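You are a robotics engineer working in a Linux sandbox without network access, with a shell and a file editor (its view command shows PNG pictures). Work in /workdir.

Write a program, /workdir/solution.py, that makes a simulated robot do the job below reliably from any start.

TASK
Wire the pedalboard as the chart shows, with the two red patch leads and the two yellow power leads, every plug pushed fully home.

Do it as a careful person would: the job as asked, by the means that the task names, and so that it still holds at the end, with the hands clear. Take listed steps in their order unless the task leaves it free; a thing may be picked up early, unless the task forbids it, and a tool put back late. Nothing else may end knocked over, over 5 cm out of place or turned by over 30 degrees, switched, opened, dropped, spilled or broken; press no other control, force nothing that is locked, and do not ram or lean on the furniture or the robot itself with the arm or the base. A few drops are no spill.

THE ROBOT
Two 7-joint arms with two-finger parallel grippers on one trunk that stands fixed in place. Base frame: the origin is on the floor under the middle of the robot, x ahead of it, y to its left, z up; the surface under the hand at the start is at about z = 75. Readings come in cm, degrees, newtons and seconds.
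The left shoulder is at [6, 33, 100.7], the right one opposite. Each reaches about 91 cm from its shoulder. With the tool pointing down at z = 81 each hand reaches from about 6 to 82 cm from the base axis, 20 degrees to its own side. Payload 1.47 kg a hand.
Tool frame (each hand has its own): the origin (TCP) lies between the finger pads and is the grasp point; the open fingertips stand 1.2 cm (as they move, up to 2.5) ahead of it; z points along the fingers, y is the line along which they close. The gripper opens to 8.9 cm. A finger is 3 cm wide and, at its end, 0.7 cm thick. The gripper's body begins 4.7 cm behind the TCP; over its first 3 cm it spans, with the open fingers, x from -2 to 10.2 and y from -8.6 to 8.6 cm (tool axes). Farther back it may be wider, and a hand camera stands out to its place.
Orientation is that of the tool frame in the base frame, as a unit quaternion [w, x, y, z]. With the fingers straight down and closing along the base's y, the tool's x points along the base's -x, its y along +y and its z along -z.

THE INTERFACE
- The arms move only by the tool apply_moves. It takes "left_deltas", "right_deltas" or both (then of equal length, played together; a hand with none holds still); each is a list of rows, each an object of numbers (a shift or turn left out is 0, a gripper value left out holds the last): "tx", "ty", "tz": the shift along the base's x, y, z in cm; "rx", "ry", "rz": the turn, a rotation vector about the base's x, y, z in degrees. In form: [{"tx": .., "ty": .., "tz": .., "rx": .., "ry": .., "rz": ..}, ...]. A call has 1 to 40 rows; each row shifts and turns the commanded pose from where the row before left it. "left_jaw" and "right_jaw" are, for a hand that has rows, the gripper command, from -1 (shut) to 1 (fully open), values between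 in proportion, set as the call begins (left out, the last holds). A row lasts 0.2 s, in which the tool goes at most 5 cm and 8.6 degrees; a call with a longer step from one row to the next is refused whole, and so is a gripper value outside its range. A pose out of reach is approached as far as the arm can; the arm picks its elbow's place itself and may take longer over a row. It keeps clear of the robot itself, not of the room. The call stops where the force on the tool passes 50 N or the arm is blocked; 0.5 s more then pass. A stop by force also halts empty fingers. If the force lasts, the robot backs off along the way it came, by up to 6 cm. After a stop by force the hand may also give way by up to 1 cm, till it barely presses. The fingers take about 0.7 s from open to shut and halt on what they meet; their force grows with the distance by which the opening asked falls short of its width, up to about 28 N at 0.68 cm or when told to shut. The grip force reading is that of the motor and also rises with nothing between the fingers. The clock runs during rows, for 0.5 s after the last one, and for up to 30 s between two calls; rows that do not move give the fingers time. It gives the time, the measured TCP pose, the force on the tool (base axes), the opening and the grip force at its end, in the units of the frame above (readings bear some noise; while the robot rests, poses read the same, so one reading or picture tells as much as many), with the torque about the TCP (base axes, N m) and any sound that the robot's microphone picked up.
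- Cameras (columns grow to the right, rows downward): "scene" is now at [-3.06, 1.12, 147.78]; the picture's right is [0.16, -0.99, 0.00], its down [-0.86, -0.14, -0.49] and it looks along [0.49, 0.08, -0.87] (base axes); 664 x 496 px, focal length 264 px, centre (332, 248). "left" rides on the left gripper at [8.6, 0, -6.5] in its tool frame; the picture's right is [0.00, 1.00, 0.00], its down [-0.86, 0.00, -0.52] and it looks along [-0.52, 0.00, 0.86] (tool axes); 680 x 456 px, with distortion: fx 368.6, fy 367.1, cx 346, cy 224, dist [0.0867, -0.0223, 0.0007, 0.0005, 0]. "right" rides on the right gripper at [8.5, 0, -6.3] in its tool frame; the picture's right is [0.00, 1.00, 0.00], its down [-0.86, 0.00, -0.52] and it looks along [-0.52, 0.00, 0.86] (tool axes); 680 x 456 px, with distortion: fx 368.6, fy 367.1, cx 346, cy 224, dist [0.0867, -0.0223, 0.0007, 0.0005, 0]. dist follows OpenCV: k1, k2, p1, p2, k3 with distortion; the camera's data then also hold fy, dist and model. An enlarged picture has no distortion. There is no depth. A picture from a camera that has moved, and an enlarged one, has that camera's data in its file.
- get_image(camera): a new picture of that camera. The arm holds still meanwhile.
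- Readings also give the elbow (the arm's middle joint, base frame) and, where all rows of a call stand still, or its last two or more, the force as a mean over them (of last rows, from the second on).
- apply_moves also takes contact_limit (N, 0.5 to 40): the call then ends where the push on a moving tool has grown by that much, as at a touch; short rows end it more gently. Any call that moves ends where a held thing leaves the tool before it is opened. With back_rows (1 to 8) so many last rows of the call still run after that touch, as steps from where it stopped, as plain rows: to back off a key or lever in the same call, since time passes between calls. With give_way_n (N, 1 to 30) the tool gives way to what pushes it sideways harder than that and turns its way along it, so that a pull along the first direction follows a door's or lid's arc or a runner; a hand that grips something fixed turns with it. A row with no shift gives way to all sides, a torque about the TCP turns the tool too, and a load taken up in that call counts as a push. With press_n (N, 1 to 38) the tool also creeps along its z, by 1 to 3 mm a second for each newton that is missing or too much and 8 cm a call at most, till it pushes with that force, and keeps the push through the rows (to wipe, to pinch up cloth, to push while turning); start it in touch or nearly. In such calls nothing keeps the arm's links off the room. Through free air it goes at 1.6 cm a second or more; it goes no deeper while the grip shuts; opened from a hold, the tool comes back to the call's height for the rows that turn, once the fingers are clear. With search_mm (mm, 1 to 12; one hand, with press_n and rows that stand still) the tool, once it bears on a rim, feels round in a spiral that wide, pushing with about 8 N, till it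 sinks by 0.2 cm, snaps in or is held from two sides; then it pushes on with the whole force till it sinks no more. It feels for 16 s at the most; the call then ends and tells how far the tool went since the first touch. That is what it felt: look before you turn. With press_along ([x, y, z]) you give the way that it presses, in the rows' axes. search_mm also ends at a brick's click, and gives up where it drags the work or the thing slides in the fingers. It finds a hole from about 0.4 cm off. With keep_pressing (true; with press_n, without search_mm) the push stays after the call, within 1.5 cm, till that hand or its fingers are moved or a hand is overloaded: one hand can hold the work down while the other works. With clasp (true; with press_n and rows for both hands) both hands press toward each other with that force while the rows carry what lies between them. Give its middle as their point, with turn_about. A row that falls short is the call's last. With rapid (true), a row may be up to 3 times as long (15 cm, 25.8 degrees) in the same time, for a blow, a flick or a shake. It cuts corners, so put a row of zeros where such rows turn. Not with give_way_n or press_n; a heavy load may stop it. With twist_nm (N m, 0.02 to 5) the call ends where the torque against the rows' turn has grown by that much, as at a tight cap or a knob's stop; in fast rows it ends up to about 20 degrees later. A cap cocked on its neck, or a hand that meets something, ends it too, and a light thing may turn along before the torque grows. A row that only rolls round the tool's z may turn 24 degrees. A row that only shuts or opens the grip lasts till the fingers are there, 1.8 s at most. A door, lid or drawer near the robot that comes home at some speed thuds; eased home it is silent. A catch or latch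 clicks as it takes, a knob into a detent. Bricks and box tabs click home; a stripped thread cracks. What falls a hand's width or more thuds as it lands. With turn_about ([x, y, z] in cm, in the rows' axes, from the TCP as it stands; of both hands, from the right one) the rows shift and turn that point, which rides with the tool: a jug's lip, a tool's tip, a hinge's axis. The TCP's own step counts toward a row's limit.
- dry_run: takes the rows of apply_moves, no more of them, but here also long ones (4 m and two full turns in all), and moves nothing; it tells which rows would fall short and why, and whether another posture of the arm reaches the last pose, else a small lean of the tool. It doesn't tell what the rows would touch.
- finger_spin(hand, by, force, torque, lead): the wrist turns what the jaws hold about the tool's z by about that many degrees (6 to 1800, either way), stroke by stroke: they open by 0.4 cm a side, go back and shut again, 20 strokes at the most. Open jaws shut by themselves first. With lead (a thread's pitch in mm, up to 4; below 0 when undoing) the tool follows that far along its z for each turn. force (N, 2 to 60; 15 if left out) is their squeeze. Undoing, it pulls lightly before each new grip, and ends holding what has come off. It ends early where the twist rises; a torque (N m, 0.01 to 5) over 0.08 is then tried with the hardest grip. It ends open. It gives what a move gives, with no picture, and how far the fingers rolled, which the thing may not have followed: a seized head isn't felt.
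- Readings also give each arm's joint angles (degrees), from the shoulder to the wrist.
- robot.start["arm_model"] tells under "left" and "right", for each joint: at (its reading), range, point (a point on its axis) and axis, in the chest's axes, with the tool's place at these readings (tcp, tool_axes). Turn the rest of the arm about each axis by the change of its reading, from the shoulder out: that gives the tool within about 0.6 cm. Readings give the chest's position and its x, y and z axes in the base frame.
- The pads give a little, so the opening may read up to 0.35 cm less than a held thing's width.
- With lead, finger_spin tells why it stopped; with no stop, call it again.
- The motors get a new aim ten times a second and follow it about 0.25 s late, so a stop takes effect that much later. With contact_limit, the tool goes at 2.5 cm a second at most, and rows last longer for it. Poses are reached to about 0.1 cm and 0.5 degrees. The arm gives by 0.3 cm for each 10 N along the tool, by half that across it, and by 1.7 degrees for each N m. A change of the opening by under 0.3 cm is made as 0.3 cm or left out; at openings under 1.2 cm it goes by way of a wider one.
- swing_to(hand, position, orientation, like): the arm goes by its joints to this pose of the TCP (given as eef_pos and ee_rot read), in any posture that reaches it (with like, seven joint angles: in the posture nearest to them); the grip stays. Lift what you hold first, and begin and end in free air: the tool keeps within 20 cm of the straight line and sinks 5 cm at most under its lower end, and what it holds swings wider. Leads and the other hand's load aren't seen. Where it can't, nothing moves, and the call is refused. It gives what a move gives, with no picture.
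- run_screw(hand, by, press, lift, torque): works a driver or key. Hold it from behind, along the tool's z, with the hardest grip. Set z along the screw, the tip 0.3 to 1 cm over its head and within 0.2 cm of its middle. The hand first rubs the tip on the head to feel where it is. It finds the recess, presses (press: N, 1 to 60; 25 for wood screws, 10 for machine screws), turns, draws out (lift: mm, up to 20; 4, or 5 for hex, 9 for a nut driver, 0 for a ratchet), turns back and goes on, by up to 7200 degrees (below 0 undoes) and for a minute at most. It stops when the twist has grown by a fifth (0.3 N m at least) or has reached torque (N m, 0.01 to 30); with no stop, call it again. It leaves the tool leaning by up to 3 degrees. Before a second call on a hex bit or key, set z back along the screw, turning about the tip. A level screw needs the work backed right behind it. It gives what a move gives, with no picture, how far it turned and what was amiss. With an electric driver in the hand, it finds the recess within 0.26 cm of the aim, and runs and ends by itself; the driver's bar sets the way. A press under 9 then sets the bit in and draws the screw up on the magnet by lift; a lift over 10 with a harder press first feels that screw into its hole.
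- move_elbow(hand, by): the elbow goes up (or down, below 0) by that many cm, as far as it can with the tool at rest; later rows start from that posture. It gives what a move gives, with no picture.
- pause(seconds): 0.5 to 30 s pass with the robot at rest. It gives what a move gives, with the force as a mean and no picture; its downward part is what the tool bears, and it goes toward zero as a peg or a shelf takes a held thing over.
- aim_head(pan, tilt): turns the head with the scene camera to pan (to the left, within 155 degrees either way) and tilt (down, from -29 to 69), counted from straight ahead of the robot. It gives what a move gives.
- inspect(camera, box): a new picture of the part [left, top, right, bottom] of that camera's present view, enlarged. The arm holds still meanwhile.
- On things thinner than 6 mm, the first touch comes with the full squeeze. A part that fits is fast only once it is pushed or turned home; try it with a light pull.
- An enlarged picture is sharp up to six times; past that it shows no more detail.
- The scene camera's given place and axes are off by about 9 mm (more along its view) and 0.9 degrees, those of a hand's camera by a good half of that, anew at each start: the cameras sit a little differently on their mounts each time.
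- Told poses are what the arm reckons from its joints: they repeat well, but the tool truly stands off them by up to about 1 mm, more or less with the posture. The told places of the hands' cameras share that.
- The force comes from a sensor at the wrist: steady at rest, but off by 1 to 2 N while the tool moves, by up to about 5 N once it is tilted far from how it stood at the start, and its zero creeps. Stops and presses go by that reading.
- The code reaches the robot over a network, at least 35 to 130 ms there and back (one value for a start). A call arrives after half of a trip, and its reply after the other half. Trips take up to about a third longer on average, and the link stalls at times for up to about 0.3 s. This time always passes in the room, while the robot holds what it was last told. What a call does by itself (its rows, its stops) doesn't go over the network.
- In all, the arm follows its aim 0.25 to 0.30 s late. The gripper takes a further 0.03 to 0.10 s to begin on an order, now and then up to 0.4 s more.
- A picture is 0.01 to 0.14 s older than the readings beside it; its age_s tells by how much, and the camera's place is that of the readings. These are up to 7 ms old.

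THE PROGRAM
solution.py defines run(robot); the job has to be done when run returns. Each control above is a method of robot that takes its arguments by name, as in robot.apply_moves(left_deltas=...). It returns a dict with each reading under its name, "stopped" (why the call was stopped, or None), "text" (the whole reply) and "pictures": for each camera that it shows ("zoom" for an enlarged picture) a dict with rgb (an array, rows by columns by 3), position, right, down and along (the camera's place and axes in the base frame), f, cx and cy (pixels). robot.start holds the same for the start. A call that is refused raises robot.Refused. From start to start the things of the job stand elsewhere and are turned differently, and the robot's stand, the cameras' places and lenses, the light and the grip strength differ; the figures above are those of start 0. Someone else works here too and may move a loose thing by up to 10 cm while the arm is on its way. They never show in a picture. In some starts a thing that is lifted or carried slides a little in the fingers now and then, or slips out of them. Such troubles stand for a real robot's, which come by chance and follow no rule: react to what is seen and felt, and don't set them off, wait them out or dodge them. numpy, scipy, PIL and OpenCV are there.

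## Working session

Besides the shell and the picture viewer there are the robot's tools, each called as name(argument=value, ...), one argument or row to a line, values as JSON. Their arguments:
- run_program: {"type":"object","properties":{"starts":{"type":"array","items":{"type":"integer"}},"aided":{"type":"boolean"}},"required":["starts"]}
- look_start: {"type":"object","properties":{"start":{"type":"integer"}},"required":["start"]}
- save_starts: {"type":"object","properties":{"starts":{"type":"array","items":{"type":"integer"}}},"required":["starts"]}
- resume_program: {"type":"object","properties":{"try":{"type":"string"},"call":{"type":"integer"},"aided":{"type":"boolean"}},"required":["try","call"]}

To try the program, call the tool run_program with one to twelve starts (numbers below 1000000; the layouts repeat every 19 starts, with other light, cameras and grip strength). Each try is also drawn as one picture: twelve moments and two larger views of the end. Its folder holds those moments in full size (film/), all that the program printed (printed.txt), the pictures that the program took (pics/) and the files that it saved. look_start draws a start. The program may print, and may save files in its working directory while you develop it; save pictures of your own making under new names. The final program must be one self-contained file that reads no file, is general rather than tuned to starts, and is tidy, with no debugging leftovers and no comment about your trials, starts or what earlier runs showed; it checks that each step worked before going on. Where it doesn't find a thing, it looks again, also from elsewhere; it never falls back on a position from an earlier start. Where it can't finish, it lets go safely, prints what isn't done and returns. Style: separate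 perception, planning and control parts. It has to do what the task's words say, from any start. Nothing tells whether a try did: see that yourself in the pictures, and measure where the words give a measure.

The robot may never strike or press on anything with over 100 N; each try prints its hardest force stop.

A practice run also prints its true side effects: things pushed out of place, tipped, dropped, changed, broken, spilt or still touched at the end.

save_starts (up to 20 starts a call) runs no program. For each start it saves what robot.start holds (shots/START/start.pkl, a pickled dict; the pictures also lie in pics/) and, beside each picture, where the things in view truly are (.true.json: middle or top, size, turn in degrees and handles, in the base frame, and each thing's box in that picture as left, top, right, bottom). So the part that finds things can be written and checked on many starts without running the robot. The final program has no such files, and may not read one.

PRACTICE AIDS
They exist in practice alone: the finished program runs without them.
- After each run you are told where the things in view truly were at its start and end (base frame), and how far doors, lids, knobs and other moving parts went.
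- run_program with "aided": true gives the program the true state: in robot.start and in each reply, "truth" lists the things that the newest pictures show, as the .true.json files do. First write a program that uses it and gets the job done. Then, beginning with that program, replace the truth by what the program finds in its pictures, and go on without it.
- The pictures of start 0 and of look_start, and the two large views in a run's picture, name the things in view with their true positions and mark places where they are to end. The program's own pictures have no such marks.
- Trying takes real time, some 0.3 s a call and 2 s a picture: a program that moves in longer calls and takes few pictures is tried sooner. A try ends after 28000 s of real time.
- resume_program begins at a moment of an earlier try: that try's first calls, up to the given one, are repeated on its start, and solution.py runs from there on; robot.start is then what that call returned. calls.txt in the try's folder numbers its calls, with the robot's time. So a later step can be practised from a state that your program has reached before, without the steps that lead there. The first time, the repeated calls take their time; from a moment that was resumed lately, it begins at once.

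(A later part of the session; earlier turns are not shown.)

```bash
cd /workdir && cat src/a_geometry.py src/b_board.py src/c_chart.py
```

```text
"""Wire a pedalboard as its chart shows, with two red patch leads and two yellow power leads.

The file has four parts: geometry, perception (pictures to facts), planning (facts to the next
step) and control (steps to motions). Lengths are in cm, angles in degrees, forces in newtons.
"""
import itertools
from contextlib import suppress
from dataclasses import astuple, dataclass, replace
from functools import cached_property

import cv2
import numpy as np
from scipy import ndimage, optimize
from scipy.spatial.transform import Rotation

# ======================================================================================
# Geometry: the parts of the job, frames and cameras
# ======================================================================================

UP = np.array([0.0, 0.0, 1.0])
HANDS = ("left", "right")
SIDE = {"left": 1, "right": -1}
OTHER = {"left": "right", "right": "left"}
TABLE_Z = 75.0


@dataclass(frozen=True)
class Kind:
    """A kind of lead: the sizes of its plugs, its cable and the socket that takes it."""
    colour: str
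    shaft: float
    shaft_radius: float
    barrel: float
    radius: float
    boot: float
    boot_radius: float
    boot_end: float
    cable: float
    cable_radius: float
    rings: tuple


JACK = Kind("red", 3.0, 0.3175, 3.0, 0.7, 1.2, 0.56, 0.29, 23.7, 0.22, (0.36, 0.78))
POWER = Kind("yellow", 1.0, 0.275, 2.4, 0.5, 1.2, 0.4, 0.23, 37.6, 0.17, (0.33, 0.44, 0.62))
KINDS = (JACK, POWER)

# Sockets from left to right: place along the board's front (left is positive) and kind.
SOCKETS = {
    "fuzz IN": (22.4, JACK), "fuzz OUT": (14.8, JACK),
    "chorus IN": (10.0, JACK), "chorus DC": (6.2, POWER), "chorus OUT": (2.4, JACK),
    "delay IN": (-2.4, JACK), "delay DC": (-6.2, POWER), "delay OUT": (-10.0, JACK),
    "supply 18V": (-14.8, POWER), "supply 12V": (-18.6, POWER), "supply 9V": (-22.4, POWER),
}
SOCKET_HEIGHT = 5.4
PEDAL_PITCH = 12.4
PEDAL_HEIGHT = 8.0
KNOB_HEIGHT = 9.4
BOARD_HALF_LENGTH = 25.4
BOARD_DEPTH = 12.2

# A hand's camera in the tool's frame: its place, and its picture's right, down and along.
CAMERA = np.array([8.6, 0.0, -6.5])
CAMERA_AXES = np.array([[0.0, 1.0, 0.0], [-0.855, 0.0, -0.519], [-0.519, 0.0, 0.855]])
FINGER_REACH = 2.52       # from the TCP to the tips of nearly shut fingers
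FINGER_HALF_WIDTH = 1.5
FINGER_THICKNESS = 0.7
GRIP_SETBACK = 1.8        # from the front of a plug's barrel to the middle of the pads


def unit(vector):
    return vector / np.maximum(np.linalg.norm(vector, axis=-1, keepdims=True), 1e-9)


def heading(yaw, pitch=0.0):
    """Unit vector with that compass angle and that rise."""
    yaw, pitch = np.radians(np.broadcast_arrays(yaw, pitch))
    return np.stack([np.cos(yaw) * np.cos(pitch), np.sin(yaw) * np.cos(pitch), np.sin(pitch)], -1)


def yaw_of(vector):
    return np.degrees(np.arctan2(vector[..., 1], vector[..., 0]))


def wrap(angle):
    return (angle + 180.0) % 360.0 - 180.0


def gap(a, b):
    """Level distance between points."""
    return np.linalg.norm(a[..., :2] - b[..., :2], axis=-1)


@dataclass(frozen=True)
class Board:
    """The board's frame: u runs out of its front, v to the left, h up from the table."""
    x: float
    y: float
    table: float
    yaw: float

    @property
    def inward(self):
        return heading(self.yaw)

    def at(self, u, v, h=0.0):
        u, v, h = (np.asarray(c, float)[..., None] for c in (u, v, h))
        origin = np.array([self.x, self.y, self.table])
        return origin - u * self.inward + v * heading(self.yaw + 90) + h * UP

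    def local(self, points):
        axes = np.array([-self.inward, heading(self.yaw + 90), UP])
        return (points - np.array([self.x, self.y, self.table])) @ axes.T

    def socket(self, name):
        return self.at(0.0, SOCKETS[name][0], SOCKET_HEIGHT)

    def moved_from(self, other):
        return max(gap(self.at(0, v), other.at(0, v)) for v in (-22.0, 22.0))


@dataclass(frozen=True, eq=False)
class Plug:
    """A plug: `neck` is on its axis where boot and barrel meet; `axis` points to the tip."""
    kind: Kind
    neck: np.ndarray
    axis: np.ndarray
    socket: str = None

    def at(self, along):
        return self.neck + np.asarray(along, float)[..., None] * self.axis

    @property
    def tip(self):
        return self.at(self.kind.barrel + self.kind.shaft)

    @property
    def tail(self):
        return self.at(-self.kind.boot)


@dataclass(eq=False)
class Lead:
    """A lead: its plugs as far as seen, and its cable from the first of them on."""
    kind: Kind
    plugs: list
    cable: np.ndarray

    @property
    def sockets(self):
        return [plug.socket for plug in self.plugs if plug.socket]

    def cable_from(self, plug):
        return self.cable if plug is self.plugs[0] else self.cable[::-1]


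@dataclass(frozen=True, eq=False)
class Pose:
    """A tool pose, fingers down: the hand's camera stands out along `yaw`, raised by `tilt`.

    The yaw counts whole turns, as the wrist does.
    """
    position: np.ndarray
    yaw: float
    tilt: float = 0.0
    lean: float = 0.0

    @property
    def axes(self):
        turn = Rotation.from_euler("ZXY", [self.yaw, self.lean, -self.tilt], degrees=True)
        return turn.as_matrix() @ np.diag([1.0, -1.0, -1.0])

    def shifted(self, shift):
        return replace(self, position=self.position + shift)

    def at_height(self, z):
        return self.shifted(UP * (z - self.position[2]))

    def place(self, plug):
        """A plug given in the tool's frame, in the base frame."""
        return Plug(plug.kind, self.position + self.axes @ plug.neck, self.axes @ plug.axis)


class View:
    """A picture with its camera; `mount` is the camera's shift and turn from its told pose."""

    def __init__(self, picture, mount=np.zeros(6)):
        self.picture = picture
        self.rgb = picture["rgb"]
        axes = np.array([picture["right"], picture["down"], picture["along"]], float).T
        self.position = np.array(picture["position"], float) + axes @ mount[:3]
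        self.axes = axes @ Rotation.from_rotvec(mount[3:], degrees=True).as_matrix()
        self.focal = np.array([picture["f"], picture.get("fy", picture["f"])], float)
        self.centre = np.array([picture["cx"], picture["cy"]], float)
        self.distortion = picture.get("dist", (0.0,) * 5)
        self.size = np.array(self.rgb.shape[1::-1])

    def project(self, points):
        local = (points - self.position) @ self.axes
        depth = np.maximum(local[..., 2], 1e-3)
        x, y = np.clip(local[..., 0] / depth, -1.8, 1.8), np.clip(local[..., 1] / depth, -1.8, 1.8)
        k1, k2, p1, p2, k3 = self.distortion
        r = x * x + y * y
        gain = 1 + r * (k1 + r * (k2 + r * k3))
        bent = [x * gain + 2 * p1 * x * y + p2 * (r + 2 * x * x),
                y * gain + 2 * p2 * x * y + p1 * (r + 2 * y * y)]
        return np.stack(bent, -1) * self.focal + self.centre

    def margin(self, points):
        """How far inside the picture the points fall, in pixels."""
        pixels = self.project(points)
        return np.minimum(pixels, self.size - 1 - pixels).min(-1)

    def sample(self, points):
        """The colours seen at a two-dimensional grid of points."""
        pixels = self.project(points).astype(np.float32)
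        colours = cv2.remap(self.rgb.astype(np.float32), pixels[..., 0], pixels[..., 1],
                            cv2.INTER_CUBIC, borderMode=cv2.BORDER_REPLICATE)
        return np.clip(colours, 0, 255)

    def box(self, points):
        """The part of the picture that holds the points."""
        pixels = self.project(np.reshape(points, (-1, 3)))
        low = np.clip(pixels.min(0), 0, self.size - 20)
        return [int(c) for c in np.r_[low, np.clip(pixels.max(0), low + 20, self.size)]]

    def onto(self, points, z):
        """Where the lines of sight through the points meet the level plane at z."""
        rays = points - self.position
        return self.position + rays * ((z - self.position[2]) / rays[..., 2:])


# ======================================================================================
# Perception: the board, its sockets and the cameras' mounts
# ======================================================================================

# How far a camera may sit off its told pose: shifts and turns in its own axes.
NO_MOUNT = np.zeros(6)
HAND_PLAY = (0.6, 0.6, 1.0, 0.6, 0.6, 0.6)
HEAD_PLAY = (0.6, 0.6, 1.2, 0.9, 0.9, 0.9)


def white_balanced(rgb):
    """The picture with its palest bright parts made neutral."""
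    rgb = rgb.astype(np.float32)
    paleness = rgb.min(-1)
    white = np.median(rgb[paleness >= np.percentile(paleness, 96)], axis=0) + 1
    return rgb * (200 / white)


def colour_blobs(rgb, least):
    """Masks of the orange, blue and green patches of a picture, one list for each colour."""
    hue, saturation, value = cv2.split(cv2.cvtColor(white_balanced(rgb), cv2.COLOR_RGB2HSV))
    blobs = []
    for low, high, rich in ((12, 40, 0.68), (185, 230, 0.33), (85, 160, 0.3)):
        mask = (hue > low) & (hue < high) & (saturation > rich) & (value > 45)
        labels, count = ndimage.label(ndimage.binary_opening(mask, np.ones((3, 3))))
        sizes = np.bincount(labels.ravel(), minlength=count + 1)
        blobs.append([labels == k for k in range(1, count + 1) if sizes[k] >= least])
    return blobs


def find_board(view):
    """The rough pose of the board from its row of orange, blue and green pedals, or None."""
    step = 0.25
    x, y = np.meshgrid(np.arange(90, 20, -step), np.arange(70, -70, -step), indexing="ij")
    plane = np.dstack([x, y, np.full_like(x, TABLE_Z + PEDAL_HEIGHT)])
    top = view.sample(plane) * (view.margin(plane) > 0)[..., None]
    middles = [[np.array(cv2.minAreaRect(plane[blob][:, :2].astype(np.float32))[0])
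                for blob in blobs if blob.sum() * step ** 2 < 200]
               for blobs in colour_blobs(top, 40 / step ** 2)]
    rows = [(orange, blue, green) for orange, blue, green in itertools.product(*middles)
            if abs(gap(orange, green) - 2 * PEDAL_PITCH) + gap(orange + green, 2 * blue) < 4.5]
    if not rows:
        return None
    orange, blue, green = min(rows, key=lambda row: row[1][0])
    yaw = wrap(yaw_of(orange - green) - 90)
    middle = Board(*(orange + blue + green) / 3, TABLE_Z, yaw)
    return Board(*middle.at(3.3, -PEDAL_PITCH / 2), yaw)


def ring_scores(image, step):
    """For each kind of socket, how well its rings fit round each pixel (-1 to 1)."""
    smooth = cv2.GaussianBlur(np.sqrt(image + 4), (0, 0), 1.0)
    gx, gy = cv2.Sobel(smooth, -1, 1, 0) / 8, cv2.Sobel(smooth, -1, 0, 1) / 8
    even, odd = (gx * gx - gy * gy).sum(-1), (2 * gx * gy).sum(-1)
    norm = np.hypot(even, odd) + 0.01
    reach = int(0.9 / step)
    y, x = np.mgrid[-reach:reach + 1, -reach:reach + 1]
    radius, angle = np.hypot(x, y), np.arctan2(y, x)
    scores = {}
    for kind in KINDS:
        weight = sum(np.exp(-0.5 * (radius - ring / step) ** 2) / ring for ring in kind.rings)
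        weight /= weight.sum()
        scores[kind] = (cv2.filter2D(even / norm, -1, weight * np.cos(2 * angle))
                        + cv2.filter2D(odd / norm, -1, weight * np.sin(2 * angle)))
    return scores


def find_rings(view, board, slack):
    """The sockets seen on the board's front, each as its kind and v + ih from the row's middle."""
    step = 0.03
    v = np.arange(-24 - slack, 24 + slack, step)
    h = np.arange(-1.2 - slack, 1.2 + slack, step)
    front = board.at(0.0, v[None, :], SOCKET_HEIGHT + h[:, None])
    scores = ring_scores(view.sample(front), step)
    best = np.maximum(scores[JACK], scores[POWER]) * (view.margin(front) > 10)
    labels, _ = ndimage.label(best > 0.55)
    rings = []
    for rows, columns in ndimage.find_objects(labels):
        peak = best[rows, columns]
        if peak.max() > 0.68:
            i, j = ndimage.center_of_mass(np.maximum(peak - 0.8 * peak.max(), 0))
            kind = max(KINDS, key=lambda k: scores[k][rows, columns].max())
            rings.append((kind, complex(v[columns.start] + j * step, h[rows.start] + i * step)))
    return rings


def find_sockets(view, board, slack):
    """Pixels of the open sockets, by name; each is sought within `slack` of its place."""
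    matches = [(name, place, seen) for kind, seen in find_rings(view, board, slack)
               for name, (place, wanted) in SOCKETS.items()
               if kind is wanted and abs(seen - place) < slack]
    if slack > 1:
        rows = [[]]
        for (_, place_a, a), (_, place_b, b) in itertools.combinations(matches, 2):
            if abs(place_a - place_b) > 4 and abs((a - b) / (place_a - place_b) - 1) < 0.16:
                scale = (a - b) / (place_a - place_b)
                rows.append([m for m in matches if abs(a + scale * (m[1] - place_a) - m[2]) < 0.35])
        matches = max(rows, key=lambda row: sum(1 - 0.02 * abs(m[2] - m[1]) for m in row))
        matches = matches if len(matches) >= 4 else []
    return {name: view.project(board.at(0.0, seen.real, SOCKET_HEIGHT + seen.imag))
            for name, _, seen in matches}


def socket_misses(sightings, board, mount):
    """Errors of (picture, socket pixels) pairs against a board pose, in mm at the socket."""
    misses = [np.zeros((0, 2))]
    for picture, found in sightings:
        if found:
            view = View(picture, mount)
            points = np.array([board.socket(name) for name in found])
            scale = 10 * np.linalg.norm(points - view.position, axis=1)[:, None] / view.focal
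            misses.append((view.project(points) - list(found.values())) * scale)
    return np.concatenate(misses)


@dataclass
class Fit:
    """A board pose and camera mount, with the number of socket sightings that bear them out."""
    board: Board
    mount: np.ndarray
    support: int


def fit_sockets(pictures, board, mount, board_play, mount_play, slacks):
    """Fit the board pose and a camera's mount to the sockets in that camera's pictures.

    The two plays say how far each number may be expected to lie from the value given.
    """
    start = np.r_[board.x, board.y, board.table, board.yaw, mount]
    play = np.r_[board_play, mount_play]
    change = np.zeros(10)

    def unpack(change):
        values = start + change * play
        return Board(*values[:4]), values[4:]

    for slack in slacks:
        board, mount = unpack(change)
        sightings = [(p, find_sockets(View(p, mount), board, slack)) for p in pictures]
        for outlier in (3 * slack, 0.3):
            change = optimize.least_squares(
                lambda c: np.r_[socket_misses(sightings, *unpack(c)).ravel(), 0.15 * c],
                change, loss="cauchy", f_scale=outlier).x
    board, mount = unpack(change)
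    misses = np.linalg.norm(socket_misses(sightings, board, mount), axis=1)
    return Fit(board, mount, int((misses < 0.7).sum()))


def first_fit(picture, board):
    """The board as one picture of a hand's camera shows it, from a pose that may be well off."""
    fits = [fit_sockets([picture], Board(*board.at(u, 0), board.yaw), NO_MOUNT, (3, 3, 0, 3),
                        HAND_PLAY, (7, 0.6)) for u in (0, -2, 2, -4, 4)]
    return max(fits, key=lambda fit: fit.support).board


def fit_rig(pictures, board, table_play):
    """The board by both hands' pictures and each camera's mount by it; None if they disagree."""
    fits = {hand: fit_sockets(pictures[hand], board, NO_MOUNT, (3, 3, table_play, 3), HAND_PLAY,
                              (4, 0.5)) for hand in HANDS}
    left, right = fits["left"].board, fits["right"].board
    board = Board(*np.mean([astuple(left), astuple(right)], axis=0))
    fits = {hand: fit_sockets(pictures[hand], board, fit.mount, (0.02, 0.02, 0.02, 0.05),
                              HAND_PLAY, (0.6,)) for hand, fit in fits.items()}
    fits["scene"] = fit_sockets(pictures["scene"], board, NO_MOUNT, np.zeros(4), HEAD_PLAY,
                                (7, 0.5))
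    if min(fit.support for fit in fits.values()) < 16 or left.moved_from(right) > 0.7:
        return None
    return board, {camera: fit.mount for camera, fit in fits.items()}


# ======================================================================================
# Perception: the chart
# ======================================================================================

def box_corners(mask, along):
    """Top left, top right, bottom right and bottom left corner of a box in a picture."""
    pixels = np.argwhere(mask)[:, ::-1].astype(float)
    right, down = pixels @ along, pixels @ np.array([-along[1], along[0]])
    return [pixels[np.argsort(a * right + b * down)[-4:]].mean(0)
            for a, b in ((-1, -1), (1, -1), (1, 1), (-1, 1))]


def flatten_chart(rgb):
    """The chart seen square on, 100 pixels from box to box, for each row of boxes in view."""
    flat_corners = np.array([(100 * k + x, y) for k in range(3)
                             for x, y in ((6, 10), (94, 10), (94, 90), (6, 90))], float)
    blobs = [[(np.argwhere(blob).mean(0)[::-1], blob) for blob in group]
             for group in colour_blobs(rgb, 600)]
    for row in itertools.product(*blobs):
        orange, blue, green = (middle for middle, _ in row)
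        if gap(orange + green, 2 * blue) < 0.15 * gap(orange, green):
            corners = np.concatenate([box_corners(blob, unit(green - orange)) for _, blob in row])
            to_flat, _ = cv2.findHomography(corners, flat_corners)
            if to_flat is not None:
                yield cv2.warpPerspective(white_balanced(rgb), to_flat, (420, 200))


def drawn_links(flat):
    """The pairs of sockets that a wire of their kind's colour joins: down, across and up."""
    hue, saturation, value = cv2.split(cv2.cvtColor(flat, cv2.COLOR_RGB2HSV))
    inked = (saturation > 0.45) & (value > 60)
    wires = {JACK: inked & ((hue < 12) | (hue > 340)), POWER: inked & (hue > 38) & (hue < 68)}
    columns = {name: round(200 - place * 100 / PEDAL_PITCH) for name, (place, _) in SOCKETS.items()}
    top = 98

    def unbroken(run):
        return ndimage.maximum_filter1d(run, 11).all() and run.mean() > 0.75

    links = []
    for a, b in itertools.combinations(SOCKETS, 2):
        kind = SOCKETS[a][1]
        if kind is SOCKETS[b][1]:
            wire = ndimage.maximum_filter(wires[kind], 3)
            drops = [wire[:, columns[name] - 6:columns[name] + 7].any(1) for name in (a, b)]
            if any(unbroken(wire[row, columns[a]:columns[b]])
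                   and all(unbroken(drop[top:row]) for drop in drops) for row in range(108, 168)):
                links.append((a, b))
    return links


def read_chart(rgb):
    """The four pairs of sockets that the chart joins, or None where it can't be read."""
    for flat in flatten_chart(rgb):
        links = drawn_links(flat)
        ends = {name for link in links for name in link}
        if len(links) == 4 and all(sum(SOCKETS[n][1] is kind for n in ends) == 4 for kind in KINDS):
            return links
    return None
```

```bash
cd /workdir && cat src/d_leads.py; cat w/debug.py; cat w/p2.py; cat build.sh
```

```text
# ======================================================================================
# Perception: plugs and cables
# ======================================================================================

def ramp(value, none, full):
    return np.clip((value - none) / (full - none), 0, 1)


class TableMap:
    """The table as seen from above in some views, laid out on a grid in the board's frame.

    Its layers tell for each cell how surely it shows red cable, yellow cable, anything else that
    stands out from the top (`solid`), and whether the bare top lies there or round about (`top`).
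    """

    def __init__(self, views, board, u_range, v_range, step):
        self.board, self.step = board, step
        self.corner = np.array([u_range[0], v_range[0]])
        u, v = np.arange(*u_range, step), np.arange(*v_range, step)
        self.points = board.at(u[:, None], v[None, :], 0.45)
        self.layers = {name: np.zeros(self.points.shape[:2], np.float32)
                       for name in ("red", "yellow", "solid", "top", "seen")}
        best = np.full(self.points.shape[:2], 2.0)
        for view in views:
            margin = view.margin(self.points)
            better = margin > best
            if better.sum() > 100:
                best[better] = margin[better]
                for name, layer in self._classify(view.sample(self.points), margin > 0).items():
                    self.layers[name][better] = layer[better]

    def _classify(self, rgb, seen):
        small = cv2.resize(rgb, None, fx=self.step / 0.3, fy=self.step / 0.3,
                           interpolation=cv2.INTER_AREA)
        ground = cv2.resize(cv2.medianBlur(small.astype(np.uint8), 23), rgb.shape[1::-1])
        clear = int(np.clip((4.0 - self.corner[0]) / self.step, 0, len(ground) - 1))
        ground = ground.astype(np.float32)[np.maximum(np.arange(len(ground)), clear)]
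        usual = np.median(rgb[seen], axis=0)
        floor = 0.12 * max(usual.mean(), 50)
        r, g, b = np.moveaxis(np.log(cv2.GaussianBlur(rgb, (0, 0), 0.6) + floor)
                              - np.log(ground + floor), -1, 0)
        red = ramp(r - g, 0.3, 0.6) * ramp(r, -0.6, -0.3) * ramp(g - b, 0.6, 0.3)
        yellow = ramp(g - b, 0.3, 0.6) * ramp(g, -0.45, -0.15) * ramp(r - g, 0.35, 0.15)
        contrast = np.maximum(abs(r + g + b) / 3 / 0.42, (b - r) / 0.26)
        solid = ramp(contrast, 0.5, 1.0) * (1 - np.maximum(red, yellow))
        top = ground.mean(-1) > 0.45 * usual.mean()
        return {"red": red, "yellow": yellow, "solid": solid, "top": top, "seen": seen}

    @cached_property
    def inland(self):
        """For each cell, how far it lies from the table's front edge."""
        off = (self.layers["top"] < 0.5) & (self.board.local(self.points)[..., 0] > 12)
        off[-1] = True
        return ndimage.distance_transform_edt(~off) * self.step

    def cover(self, kind):
        """Where a cable of the other colour may hide a lead of this kind."""
        return self.layers["yellow" if kind is JACK else "red"]

    def cells(self, points):
        return (self.board.local(points)[..., :2] - self.corner) / self.step

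    def look_up(self, layer, points):
        """The values of a layer, given as an array or by name, at points; 0 off the map."""
        layer = self.layers[layer] if isinstance(layer, str) else layer
        return ndimage.map_coordinates(layer, np.moveaxis(self.cells(points), -1, 0), order=0)


def patch(along, across):
    """Sample places on both sides of a plug's axis, as (along, across) from its neck."""
    return np.array([(a, sign * c) for a in along for c in across for sign in (1, -1)])


def plug_match(table, kind, necks, yaws):
    """How well the map shows a plug (0 to 1) for each pair of a neck and a yaw."""
    forward, sideways = heading(yaws)[:, None], heading(yaws + 90)[:, None]

    def share(layer, places, hidden=0.0):
        points = necks[:, None] + places[:, :1] * forward + places[:, 1:] * sideways
        shown = table.look_up(layer, points)
        if hidden:
            shown = np.maximum(shown, hidden * table.look_up(table.cover(kind), points))
        return shown.mean(1)

    front, tip = kind.barrel, kind.barrel + kind.shaft
    barrel, shaft = np.linspace(0.3, front - 0.25, 7), np.linspace(front + 0.2, tip - 0.15, 5)
    boot = share(kind.colour, patch((-1.3, -1.0, -0.7, -0.3), (0.08,)), 0.8)
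    boot *= share(kind.colour, patch((-0.45, -0.3, -0.15), (0.72 * kind.boot_radius,)), 0.6)
    body = share("solid", patch(barrel, (0.2 * kind.radius, 0.65 * kind.radius)), 0.6)
    pin = share("solid", patch(shaft, (0.05, 0.18)), 0.6)
    spill = share(kind.colour, patch((0.12, 0.3), (0.1, 0.3)))
    flanks = share("solid", np.r_[patch(barrel, (kind.radius + 0.25,)), patch(shaft, (0.6,)),
                                  patch((tip + 0.4, tip + 0.8), (0.0, 0.3))])
    return boot * body ** 0.7 * (0.6 + 0.4 * pin) * (1 - 0.7 * spill) * (1 - 0.7 * flanks)


def find_plugs(table, kind, eye):
    """The plugs that lie on the map with their scores, best first; `eye` is the camera's place."""
    stride = max(1, round(0.16 / table.step))
    coloured = table.layers[kind.colour] > 0.5
    reach = round(0.3 / table.step)
    ends = (ndimage.binary_dilation(coloured, iterations=stride)
            & (ndimage.uniform_filter(table.layers["solid"], 2 * reach + 1) > 0.2))
    necks = table.points[::stride, ::stride][ends[::stride, ::stride]]
    turns = np.arange(0.0, 360.0, 10.0)
    necks, yaws = np.repeat(necks, len(turns), axis=0), np.tile(turns, len(necks))
    scores = plug_match(table, kind, necks, yaws)
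    fine = np.array(list(itertools.product(*[np.linspace(-1, 1, 9)] * 3)))
    found = []
    while len(found) < 8 and len(scores) and scores.max() > 0.2:
        best = scores.argmax()
        near_necks = necks[best] + fine * [0.24, 0.24, 0]
        near_yaws = yaws[best] + fine[:, 2] * 10
        match = plug_match(table, kind, near_necks, near_yaws)
        weight = np.maximum(match - 0.93 * match.max(), 1e-9)
        neck, yaw = weight @ near_necks / weight.sum(), weight @ near_yaws / weight.sum()
        ray = eye - neck
        neck = neck + ray * (table.board.table + kind.radius - neck[2]) / ray[2]
        found.append((match.max(), Plug(kind, neck, heading(yaw))))
        scores[(gap(necks, necks[best]) < 0.7)
               | ((gap(necks, necks[best]) < 1.6) & (abs(wrap(yaws - yaw)) < 100)
                  & (abs((necks - necks[best]) @ heading(yaw + 90)) < 0.7))] = 0
    return sorted(found, key=lambda entry: -entry[0])


def follow_cable(table, support, start, yaw, length):
    """Beam search along a cable; for each half centimetre, the places, yaws, costs and parents."""
    turns = np.array([-30.0, -19, -11, -5, 0, 5, 11, 19, 30])
    places, yaws, totals = np.tile(start, (3, 1)), yaw + np.array([-12.0, 0, 12]), np.zeros(3)
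    steps = [(places, yaws, totals, None)]
    for _ in range(int(2 * length)):
        parents = np.repeat(np.arange(len(yaws)), len(turns))
        turn = np.tile(turns, len(yaws))
        yaws = yaws[parents] + turn
        places = places[parents] + 0.5 * heading(yaws)
        totals = totals[parents] + 1 - table.look_up(support, places) + (turn / 30) ** 2
        order = np.argsort(totals)
        cell = np.round(np.c_[places[order, :2] / 0.2, yaws[order] % 360 / 10]) @ [1e6, 1e2, 1]
        keep = order[np.sort(np.unique(cell, return_index=True)[1])[:700]]
        places, yaws, totals = places[keep], yaws[keep], totals[keep]
        steps.append((places, yaws, totals, parents[keep]))
    return steps


def traced_path(steps, step, index):
    path = []
    for places, _, _, parents in steps[step::-1]:
        path.append(places[index])
        index = None if parents is None else parents[index]
    return np.array(path[::-1])


def same_plug(a, b):
    if a.socket or b.socket:
        return a.socket == b.socket
    return a.kind is b.kind and gap(a.neck, b.neck) < 1.0 and a.axis @ b.axis > 0.9


def raised_cable(path, plugs, view, board):
    """A path on the map as a cable in space: it comes down from each socket to the table."""
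    along = np.arange(len(path)) / 2
    height = np.full(len(path), 0.2)
    for plug, run in zip(plugs, (along, along[::-1])):
        if plug.socket:
            droop = np.cos(np.pi / 2 * np.minimum(run / 16, 1)) ** 2
            height = np.maximum(height, SOCKET_HEIGHT * droop)
    return view.onto(path, board.table + height[:, None])


def join_plugs(table, view, plugs, known):
    """Sort plugs of one kind into leads by following their cables; `known` are earlier leads."""
    if not plugs:
        return []
    kind = plugs[0].kind
    own = ndimage.gaussian_filter(table.layers[kind.colour], 0.12 / table.step)
    cover = np.maximum.reduce([table.layers[name] for name in ("red", "yellow", "solid")])
    cover = ndimage.maximum_filter(cover * (table.layers[kind.colour] < 0.2), 3)
    support = np.maximum(np.minimum(own / 0.65, 1), 0.55 * cover)
    level = table.points[0, 0, 2]
    starts = [view.onto(plug.tail, level) for plug in plugs]
    yaws = [yaw_of(start - view.onto(plug.neck, level)) for start, plug in zip(starts, plugs)]
    beams = [follow_cable(table, support, start, yaw, 1.2 * kind.cable)
             for start, yaw in zip(starts, yaws)]
    owners = [next((lead for lead in known if any(same_plug(plug, old) for old in lead.plugs)), None)
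              for plug in plugs]

    def route(i, j):
        options = []
        for step, (places, headings, totals, _) in enumerate(beams[i]):
            total = totals + 3 * gap(places, starts[j]) + abs(wrap(headings - yaws[j] + 180)) / 45
            misfit = max(0.0, abs(step / 2 / kind.cable - 0.97) - 0.12)
            options.append((total.min() + 20 * misfit, step, total.argmin()))
        total, step, index = min(options)
        return total, traced_path(beams[i], step, index)

    def open_route(i):
        step = min(range(int(2 * kind.cable)), key=lambda k: beams[i][k][2][0] - 0.45 * k)
        return traced_path(beams[i], step, 0)

    gains, paths = {}, {}
    for i, j in itertools.combinations(range(len(plugs)), 2):
        (there, path), (back, way_back) = route(i, j), route(j, i)
        paths[i, j] = path if there <= back else way_back[::-1]
        gains[i, j] = 0.7 * kind.cable - min(there, back)
        if owners[i] and owners[i] is owners[j]:
            gains[i, j] += 25 if len(owners[i].sockets) == 2 else 8
        elif any(owner and len(owner.plugs) == 2 for owner in (owners[i], owners[j])):
            gains[i, j] -= 4 if owners[i] and owners[j] else 1
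    choices = [()] + [(pair,) for pair in paths] + [
        (a, b) for a, b in itertools.combinations(paths, 2) if not set(a) & set(b)]
    pairs = max(choices, key=lambda choice: sum(gains[pair] for pair in choice))
    groups = [([plugs[i], plugs[j]], paths[i, j]) for i, j in pairs]
    groups += [([plug], open_route(i)) for i, plug in enumerate(plugs)
               if not any(i in pair for pair in pairs)]
    return [Lead(kind, ends, raised_cable(path, ends, view, table.board)) for ends, path in groups]


def plug_in_socket(board, name, proud=0.0):
    """The plug that sits in a socket and stands out by `proud` more than when fully home."""
    kind = SOCKETS[name][1]
    return Plug(kind, board.socket(name) - (kind.barrel + proud) * board.inward, board.inward, name)


def standing_proud(table, view, name):
    """How far the plug in a socket is short of home, by its boot; None where none shows."""
    kind, level = SOCKETS[name][1], table.points[0, 0, 2]
    step = 0.04
    offsets = np.arange(-1.6, kind.shaft + 1.0, step)
    crest = plug_in_socket(table.board, name).at(-offsets) + UP * kind.boot_radius
    across = heading(table.board.yaw + 90) * np.array([-0.1, 0, 0.1])[:, None, None]
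    colour = table.look_up(kind.colour, view.onto(crest + across, level)).mean(0)
    window = int(0.8 / step)
    rise = np.convolve(colour, np.r_[np.ones(window), -np.ones(window)], "same") / window
    rise[:window] = rise[-window:] = 0
    return offsets[rise.argmax()] - step / 2 if rise.max() > 0.6 else None


@dataclass
class Survey:
    """All that one round of pictures shows; `proud` has an entry for each socket with a plug."""
    board: Board
    view: View
    table: TableMap
    leads: list
    proud: dict

    @property
    def missing(self):
        """How many of the eight plugs weren't found."""
        return 8 - sum(len(lead.plugs) for lead in self.leads)


def survey_table(views, board, known):
    """Find every plug, loose or in a socket, and the cables between them."""
    table = TableMap(views, board, (-4.0, 33.0), (-42.0, 42.0), 0.08)
    view, old_plugs = views[0], [plug for lead in known for plug in lead.plugs]
    empty = {name for each in views for name in find_sockets(each, board, 0.4)}
    proud = {name: standing_proud(table, view, name) for name in SOCKETS if name not in empty}
    proud = {name: by for name, by in proud.items()
             if by is not None or any(old.socket == name for old in old_plugs)}
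    plugs = [plug_in_socket(board, name, by or 0.0) for name, by in proud.items()]
    taken = [view.onto(plug.at(np.linspace(-2, 3, 11)), board.table) for plug in plugs]
    found = [(score + 0.12 * any(same_plug(plug, old) for old in old_plugs), plug)
             for kind in KINDS for score, plug in find_plugs(table, kind, view.position)]
    for score, plug in sorted(found, key=lambda entry: -entry[0]):
        kind, middle = plug.kind, plug.at(plug.kind.barrel / 2)
        if (score > 0.52 and sum(other.kind is kind for other in plugs) < 4
                and board.local(plug.neck)[0] > 1.0
                and all(gap(points, middle).min() > 0.7 for points in taken)):
            plugs.append(plug)
            taken.append(plug.at(np.linspace(0, kind.barrel + kind.shaft, 13)))
    leads = [lead for kind in KINDS for lead in
             join_plugs(table, view, [plug for plug in plugs if plug.kind is kind], known)]
    return Survey(board, view, table, leads, proud)


def close_look(view, board, plug):
    """The plug as a hand's camera shows it near the place expected, or None."""
    u, v, _ = board.local(plug.at(1.5))
    table = TableMap([view], board, (u - 8, u + 8), (v - 8, v + 8), 0.05)
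    near = [seen for score, seen in find_plugs(table, plug.kind, view.position)
            if score > 0.4 and gap(seen.neck, plug.neck) < 1.2 and seen.axis @ plug.axis > 0.93]
    return near[0] if near else None


def plug_outline(kind, necks, axes, eye, nudge=0.0):
    """Points along the edges that a held plug shows from the side, moved along them by `nudge`."""
    necks, axes = necks[:, None], axes[:, None]
    ball = kind.barrel + kind.shaft - kind.shaft_radius
    side = unit(np.cross(axes, necks - eye))
    forward = unit(np.cross(necks + ball * axes - eye, side))

    def flanks(start, end, radii, count):
        share = np.linspace(0, 1, count)[:, None] + nudge
        middle = necks + (start + share * (end - start)) * axes
        radius = radii[0] + share * (radii[1] - radii[0])
        return [middle + radius * side, middle - radius * side]

    def arc(along, radius, middle, spread, count):
        angle = np.radians(np.linspace(-spread, spread, count))[:, None] + nudge
        return [necks + along * axes + radius * (np.cos(angle) * middle + np.sin(angle) * side)]

    waist = (kind.boot_radius + kind.boot_end) / 2
    return np.concatenate(
        flanks(kind.barrel + 0.3, ball, [kind.shaft_radius] * 2, 10)
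        + arc(ball, kind.shaft_radius, forward, 75, 13)
        + flanks(-kind.boot / 2, -kind.boot, (waist, kind.boot_end), 4)
        + arc(-kind.boot, kind.boot_end, np.cross(axes, side), 60, 5)
        + flanks(-kind.boot - 0.1, -kind.boot - 0.6, [kind.cable_radius] * 2, 4), axis=1)


def held_plug(view, offset, pose, expected):
    """Fit the plug in a hand's fingers to a picture from the side, and give the fit's strength.

    Both plugs are in the tool's frame, where the pads leave it free to slide and to pitch.
    `offset` is how far, in pixels, things show from where they are reckoned to be.
    """
    kind, scale = expected.kind, view.focal[0] / np.linalg.norm(pose.position - view.position)
    smooth = cv2.GaussianBlur(np.sqrt(view.rgb.astype(np.float32) + 4), (0, 0), 0.03 * scale)
    gx, gy = (cv2.Sobel(smooth, -1, *order) * scale / 400 for order in ((1, 0), (0, 1)))
    norm = (gx * gx + gy * gy).sum(-1) ** 0.85 + 0.02
    even, odd = (gx * gx - gy * gy).sum(-1) / norm, (2 * gx * gy).sum(-1) / norm
    lever = kind.barrel - GRIP_SETBACK

    def plugs(changes):
        axes = Rotation.from_euler("y", changes[:, 2:], degrees=True).apply(expected.axis)
        return expected.at(lever) + changes[:, [0, 0, 1]] * [1, 0, 1] - lever * axes, axes

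    def strength(changes):
        necks, axes = plugs(changes)
        necks, axes = pose.position + necks @ pose.axes.T, axes @ pose.axes.T
        here, on = (view.project(plug_outline(kind, necks, axes, view.position, nudge)) + offset
                    for nudge in (0.0, 0.02))
        angle = 2 * np.arctan2(on[..., 0] - here[..., 0], here[..., 1] - on[..., 1])
        at = [here[..., 1], here[..., 0]]
        return (ndimage.map_coordinates(even, at, order=1) * np.cos(angle)
                + ndimage.map_coordinates(odd, at, order=1) * np.sin(angle)).mean(1)

    play = np.array([0.6, 0.45, 9.0])
    random = np.random.default_rng(0)
    changes = random.normal(size=(9000, 3)) * play * random.uniform(0.2, 1.3, (9000, 1))
    for shrink in 0.2 * 0.6 ** np.arange(6):
        merit = strength(changes) - 0.03 * np.log1p(((changes / (0.5 * play)) ** 2).sum(1))
        best = changes[np.argsort(-merit)[:80]]
        changes = np.r_[best, best.repeat(12, axis=0) + random.normal(size=(960, 3)) * play * shrink]
    necks, axes = plugs(best[:1])
    return Plug(kind, necks[0], axes[0]), strength(best[:1])[0]




# ---------------- practice-only logging ----------------
import pickle as _pk, time as _time
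np.set_printoptions(precision=2, suppress=True, linewidth=220)
_log = open("log.txt", "w"); _S = {"n": 0, "h": 0, "t0": _time.time()}
def L(*a): print(*a, file=_log, flush=True)
def _enc(p):
    p = dict(p); p["rgb"] = cv2.imencode(".png", p["rgb"])[1]; return p
def _wrap(owner, name, after=None, before=None):
    f = getattr(owner, name) if owner else globals()[name]
    def g(*a, **k):
        if before: before(*a, **k)
        r = f(*a, **k)
        if after: after(r, *a, **k)
        return r
    setattr(owner, name, g) if owner else globals().__setitem__(name, g)
def _loc(p): return _S["job"].eyes.board.local(p)
def _pl(p): return p.socket or "(%.1f,%.1f,%d)" % (*_loc(p.neck)[:2], wrap(yaw_of(p.axis) - _S["job"].eyes.board.yaw))
def _survey(s, views, board, known):
    _S["n"] += 1; _S["survey"] = s
    t = s.table; im = np.zeros(t.points.shape, np.float32); best = np.zeros(t.points.shape[:2])
    for v in views:
        m = v.margin(t.points); c = v.sample(t.points); c *= 95 / max(np.median(c[m > 0]), 60); im[m > best] = c[m > best]; best = np.maximum(best, m)
    im = np.ascontiguousarray(np.clip(im, 0, 255).astype(np.uint8)[:, ::-1])
    def px(P):
        c = t.cells(P); return np.stack([im.shape[1] - 1 - c[..., 1], c[..., 0]], -1).round().astype(np.int32)
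    for k, l in enumerate(s.leads):
        col = [(0, 255, 255), (255, 255, 255), (0, 120, 255), (255, 0, 255), (0, 255, 0), (0, 0, 0)][k % 6]
        for q in px(l.cable)[::2]: cv2.circle(im, tuple(map(int, q)), 1, col, -1)
        for p in l.plugs: cv2.line(im, tuple(map(int, px(p.neck))), tuple(map(int, px(p.tip))), col, 1)
    cv2.putText(im, "%d" % _S["n"], (5, 30), 0, 1, (255, 255, 255), 2)
    cv2.imwrite("sv%02d.jpg" % _S["n"], im[:, :, ::-1])
    _pk.dump(dict(pics=[_enc(v.picture) for v in views], mount=_S["job"].eyes.mounts[_S["cam"]], board=(board.x, board.y, board.table, board.yaw),
                  known=[[(p.kind.colour, p.neck, p.axis, p.socket) for p in l.plugs] for l in known], truth=_S.get("truth")), open("sv%02d.pkl" % _S["n"], "wb"))
    L("SURVEY" if _S["cam"] == "scene" else "HANDVIEW", _S["n"], "call", _S["calls"], "t", _S["job"].arms.reading["t"], "board %.2f %.2f %.2f" % (board.x, board.y, board.yaw), [l.kind.colour[0] + ":" + "-".join(map(_pl, l.plugs)) for l in s.leads],
      {k: v if v is None else round(float(v), 2) for k, v in s.proud.items()})
_wrap(None, "survey_table", _survey)
def _uv(p): return "(%.1f,%.1f)" % tuple(_loc(p)[:2])
def _gr(g): return (_pl(g.plug) if g.plug else "cable" + _uv(g.pose.position)) + ("^" if 2.8 < g.pose.position[2] - _S["job"].eyes.board.table < 4 else "") + " %s %d/%.1f" % (g.hand, g.pose.yaw, g.opening)
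def _step(self, survey, st):
    L("STEP", st.grasp.lead.kind.colour[0], _gr(st.grasp), "->", "+".join(st.sockets.values()) if st.sockets else "", _uv(st.way[-1].position) if st.way and len(st.sockets or "ab") == 2 else "",
      "@" + _uv(st.spot) if st.spot is not None else "", "RESEAT" if not st.way else "HANG" if len(st.sockets or "") == 2 and len(st.way) > 2 else "", "c%.1f" % st.cost)
_wrap(Job, "carry_out", before=_step)
def _far(r, survey, spot, others):
    a = _S["job"].arms; hand = list(_S["job"].hands.held)[0]; p = a.pose(hand).position
    L("  far", r[1] and _pl(r[1]), "spot", _uv(spot), "hand", _uv(p), r[1] and "trail %.1f" % gap(p, grip_point(r[1])), r[1] and ["%s c%.1f" % (_gr(g).split(" ", 1)[1], g.cost) for g in second_grasps(survey, *r, OTHER[hand], a.pose(hand))[:2]])
_wrap(None, "far_end", _far)
def _inhand(pose, e, T):
    T = [t for t in T or [] if t["name"].endswith("plug")]
    if not T: return None, ""
    w = pose.place(e); c = (w.tip + w.tail) / 2; best = min(T, key=lambda t: np.linalg.norm(c - t["centre"]))
    return best, "truth-prior %s tilt %s yaw %.0f" % ((np.array(best["centre"]) - c) @ pose.axes, best.get("tilt"), wrap(best["yaw"] + 90 - yaw_of(w.axis)))
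def _held(r, view, offset, pose, e):
    _S["h"] += 1; eyes = _S["job"].eyes; best, tr = _inhand(pose, r[0], _S.get("truth")); b = eyes.board; hand = _S["hand"]
    L("  held", _S["h"], "s %.2f dtip" % r[1], (r[0].tip - e.tip)[::2] * [np.sign(e.axis[0]), -1], "pitch %.1f" % np.degrees(np.arcsin(-r[0].axis[2])), "off", offset.round(), "w", eyes.arms.width(hand), tr)
    _pk.dump(dict(hand=hand, side=_enc(view.picture), mounts=eyes.mounts, offset=offset, board=(b.x, b.y, b.table, b.yaw),
                  pose=(pose.position, pose.yaw, pose.tilt, pose.lean), e=(e.kind.colour, e.neck, e.axis), truth=best), open("held%02d.pkl" % _S["h"], "wb"))
_wrap(None, "held_plug", _held)
def _close(r, view, board, plug): L("  close", r and _pl(r))
_wrap(None, "close_look", _close)
_wrap(Hands, "plug_in", before=lambda self, hand, socket: _S.__setitem__("hand", hand))
def _pre_push(self, hand, socket): _S["push"] = (hand, self.held[hand], socket, self.arms.force(hand), [])
def _post_push(r, self, hand, socket):
    tr = _S.pop("push")[-1]
    L("  push", socket, r, socket in self.snapped, "n", len(tr), "peak %.1f" % max(x[3] for x in tr), "end(u,v,h)", np.array(tr[-1][:3]), "|", " ".join("%.2f:%.0f/%.0f" % (-x[0], x[3], x[4]) for x in tr if x[3] > 2 or x[4] > 2))
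_wrap(Hands, "push_home", _post_push, _pre_push)
def _post_pull(r, self, hand, socket):
    L("  pull", " ".join("%.2f:%.0f/%.0f" % (-x[0], x[3], x[4]) for x in _S.pop("push")[-1]))
_wrap(Hands, "unplug", _post_pull, _pre_push)
_wrap(Arms, "park", lambda r, self, hand: L("    park", hand, self.reading[hand + "_elbow"], self.reading[hand + "_joint angles"]))
class _Spy:
    def __init__(s, r): s.r = r; s.start = r.start; s.Refused = r.Refused; _S["calls"] = 0
    def __getattr__(s, name):
        def call(**k):
            _S["calls"] += 1
            try: r = getattr(s.r, name)(**k)
            except s.Refused as e: L("  REFUSED", name, str(e)[:200]); raise
            if name == "swing_to": L("  swing", k["hand"])
            if r.get("truth") and r.get("pictures"): _S["truth"] = r["truth"]
            extra = [l for l in r["text"].split("\n") if not l.startswith(("t:", "left", "right", "chest", "head"))]
            if name == "dry_run":
                if "every row" not in r["text"]: L("  dry:", r["text"][:200].replace("\n", " "))
            elif name == "apply_moves":
                if extra and extra != ["heard: snap"]: L("  [%d]" % _S["calls"], extra)
                if "push" in _S:
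                    hand, held, socket, f0, tr = _S["push"]; a = _S["job"].arms; a.reading = r; b = _S["job"].eyes.board
                    f = a.force(hand) - f0; tip = b.local(a.pose(hand).place(held).tip) - b.local(b.socket(socket)); pu = -f @ b.inward
                    tr.append((*tip, pu, np.linalg.norm(f + pu * b.inward)))
            return r
        return call
_wrap(Job, "put_down", before=lambda self, *a: self.hands.held and L("  PUTDOWN", list(self.hands.held)))
_wrap(Hands, "let_go", before=lambda *a: ("push" in _S and L("  trace", " ".join("%.2f:%.0f/%.0f" % (-x[0], x[3], x[4]) for x in _S.pop("push")[-1]))))
_wrap(Job, "__init__", lambda r, self, robot: _S.__setitem__("job", self))
_wrap(Trouble, "__init__", before=lambda self, *a: L("  TROUBLE", _S["calls"], *a))
_wrap(Eyes, "calibrate", lambda r, self, *a: (L("CAL table %.2f" % self.board.table, *self.mounts.values()), _pk.dump(self.mounts, open("mounts.pkl", "wb"))))
_wrap(Eyes, "glance", before=lambda self, camera, known: _S.__setitem__("cam", camera))
_wrap(Eyes, "survey", before=lambda self, known: _S.__setitem__("cam", "scene"))
_run = run
def run(robot):
    _run(_Spy(robot)); L("END real %.0f s" % (_time.time() - _S["t0"]))
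MOST_STEPS = 14
import sys,time; sys.path.insert(0,'/workdir/w')
from lay import *
exec(open('/workdir/src/e_plan.py').read())
np.set_printoptions(precision=1,suppress=True,linewidth=200)
LINKS=[('fuzz OUT','chorus IN'),('chorus OUT','delay IN'),('chorus DC','supply 9V'),('delay DC','supply 12V')]
def pl(b,p): return p.socket or "(%.0f,%.0f,%d)" % (*b.local(p.neck)[:2], wrap(yaw_of(p.axis) - b.yaw))
def uv(b,p): return "(%.0f,%.0f)"%tuple(b.local(p)[:2])
def show(b,st):
    g=st.grasp;w=(pl(b,g.plug) if g.plug else 'cable'+uv(b,g.pose.position))+('^' if 2.8<g.pose.position[2]-b.table<4 else '')
    to='+'.join(st.sockets.values()) if st.sockets else uv(b,st.way[-1].position)
    if st.sockets and len(st.sockets)==2: to=to[:5]+uv(b,st.way[-1].position)
    return f"{g.lead.kind.colour[0]}{w}>{to}{' @'+uv(b,st.spot) if st.spot is not None else ''} {g.hand[0]}{g.pose.yaw:.0f}/{g.opening:.1f} c{st.cost:.1f}"
def loads(f):
    d=pickle.load(open(f,'rb'))
    for p in d['pics']: p['rgb']=cv2.imdecode(p['rgb'],1)
    b=Board(*d['board']);K={'red':JACK,'yellow':POWER}
    known=[Lead(K[l[0][0]],[Plug(K[c],n,a,s) for c,n,a,s in l],None) for l in d['known'] if l]
    return [View(p,d['mount']) for p in d['pics']],b,known,d
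def distinct(b,steps,n):
    out=[];seen=set()
    for x in steps:
        k=show(b,x).rsplit(' ',2)[0]
        if k not in seen: seen.add(k);out.append(show(b,x))
        if len(out)==n: break
    return ' | '.join(out)
if __name__=='__main__':
  for f in sys.argv[1:] or range(19):
    if str(f).isdigit(): V,b=layout(int(f));known=[]
    else: V,b,known,d=loads(f)
    t0=time.time();s=survey_table(V,b,known);t1=time.time()
    st=next_steps(s,LINKS,[],[])
    print(str(f)[-20:],'%.1f %.1f'%(t1-t0,time.time()-t1),distinct(b,st,3))
#!/bin/bash
cd /workdir; cat src/[a-f]_*.py > solution.py
[ "$1" = final ] || cat w/debug.py >> solution.py
python3 -m py_compile solution.py && wc -l solution.py
```

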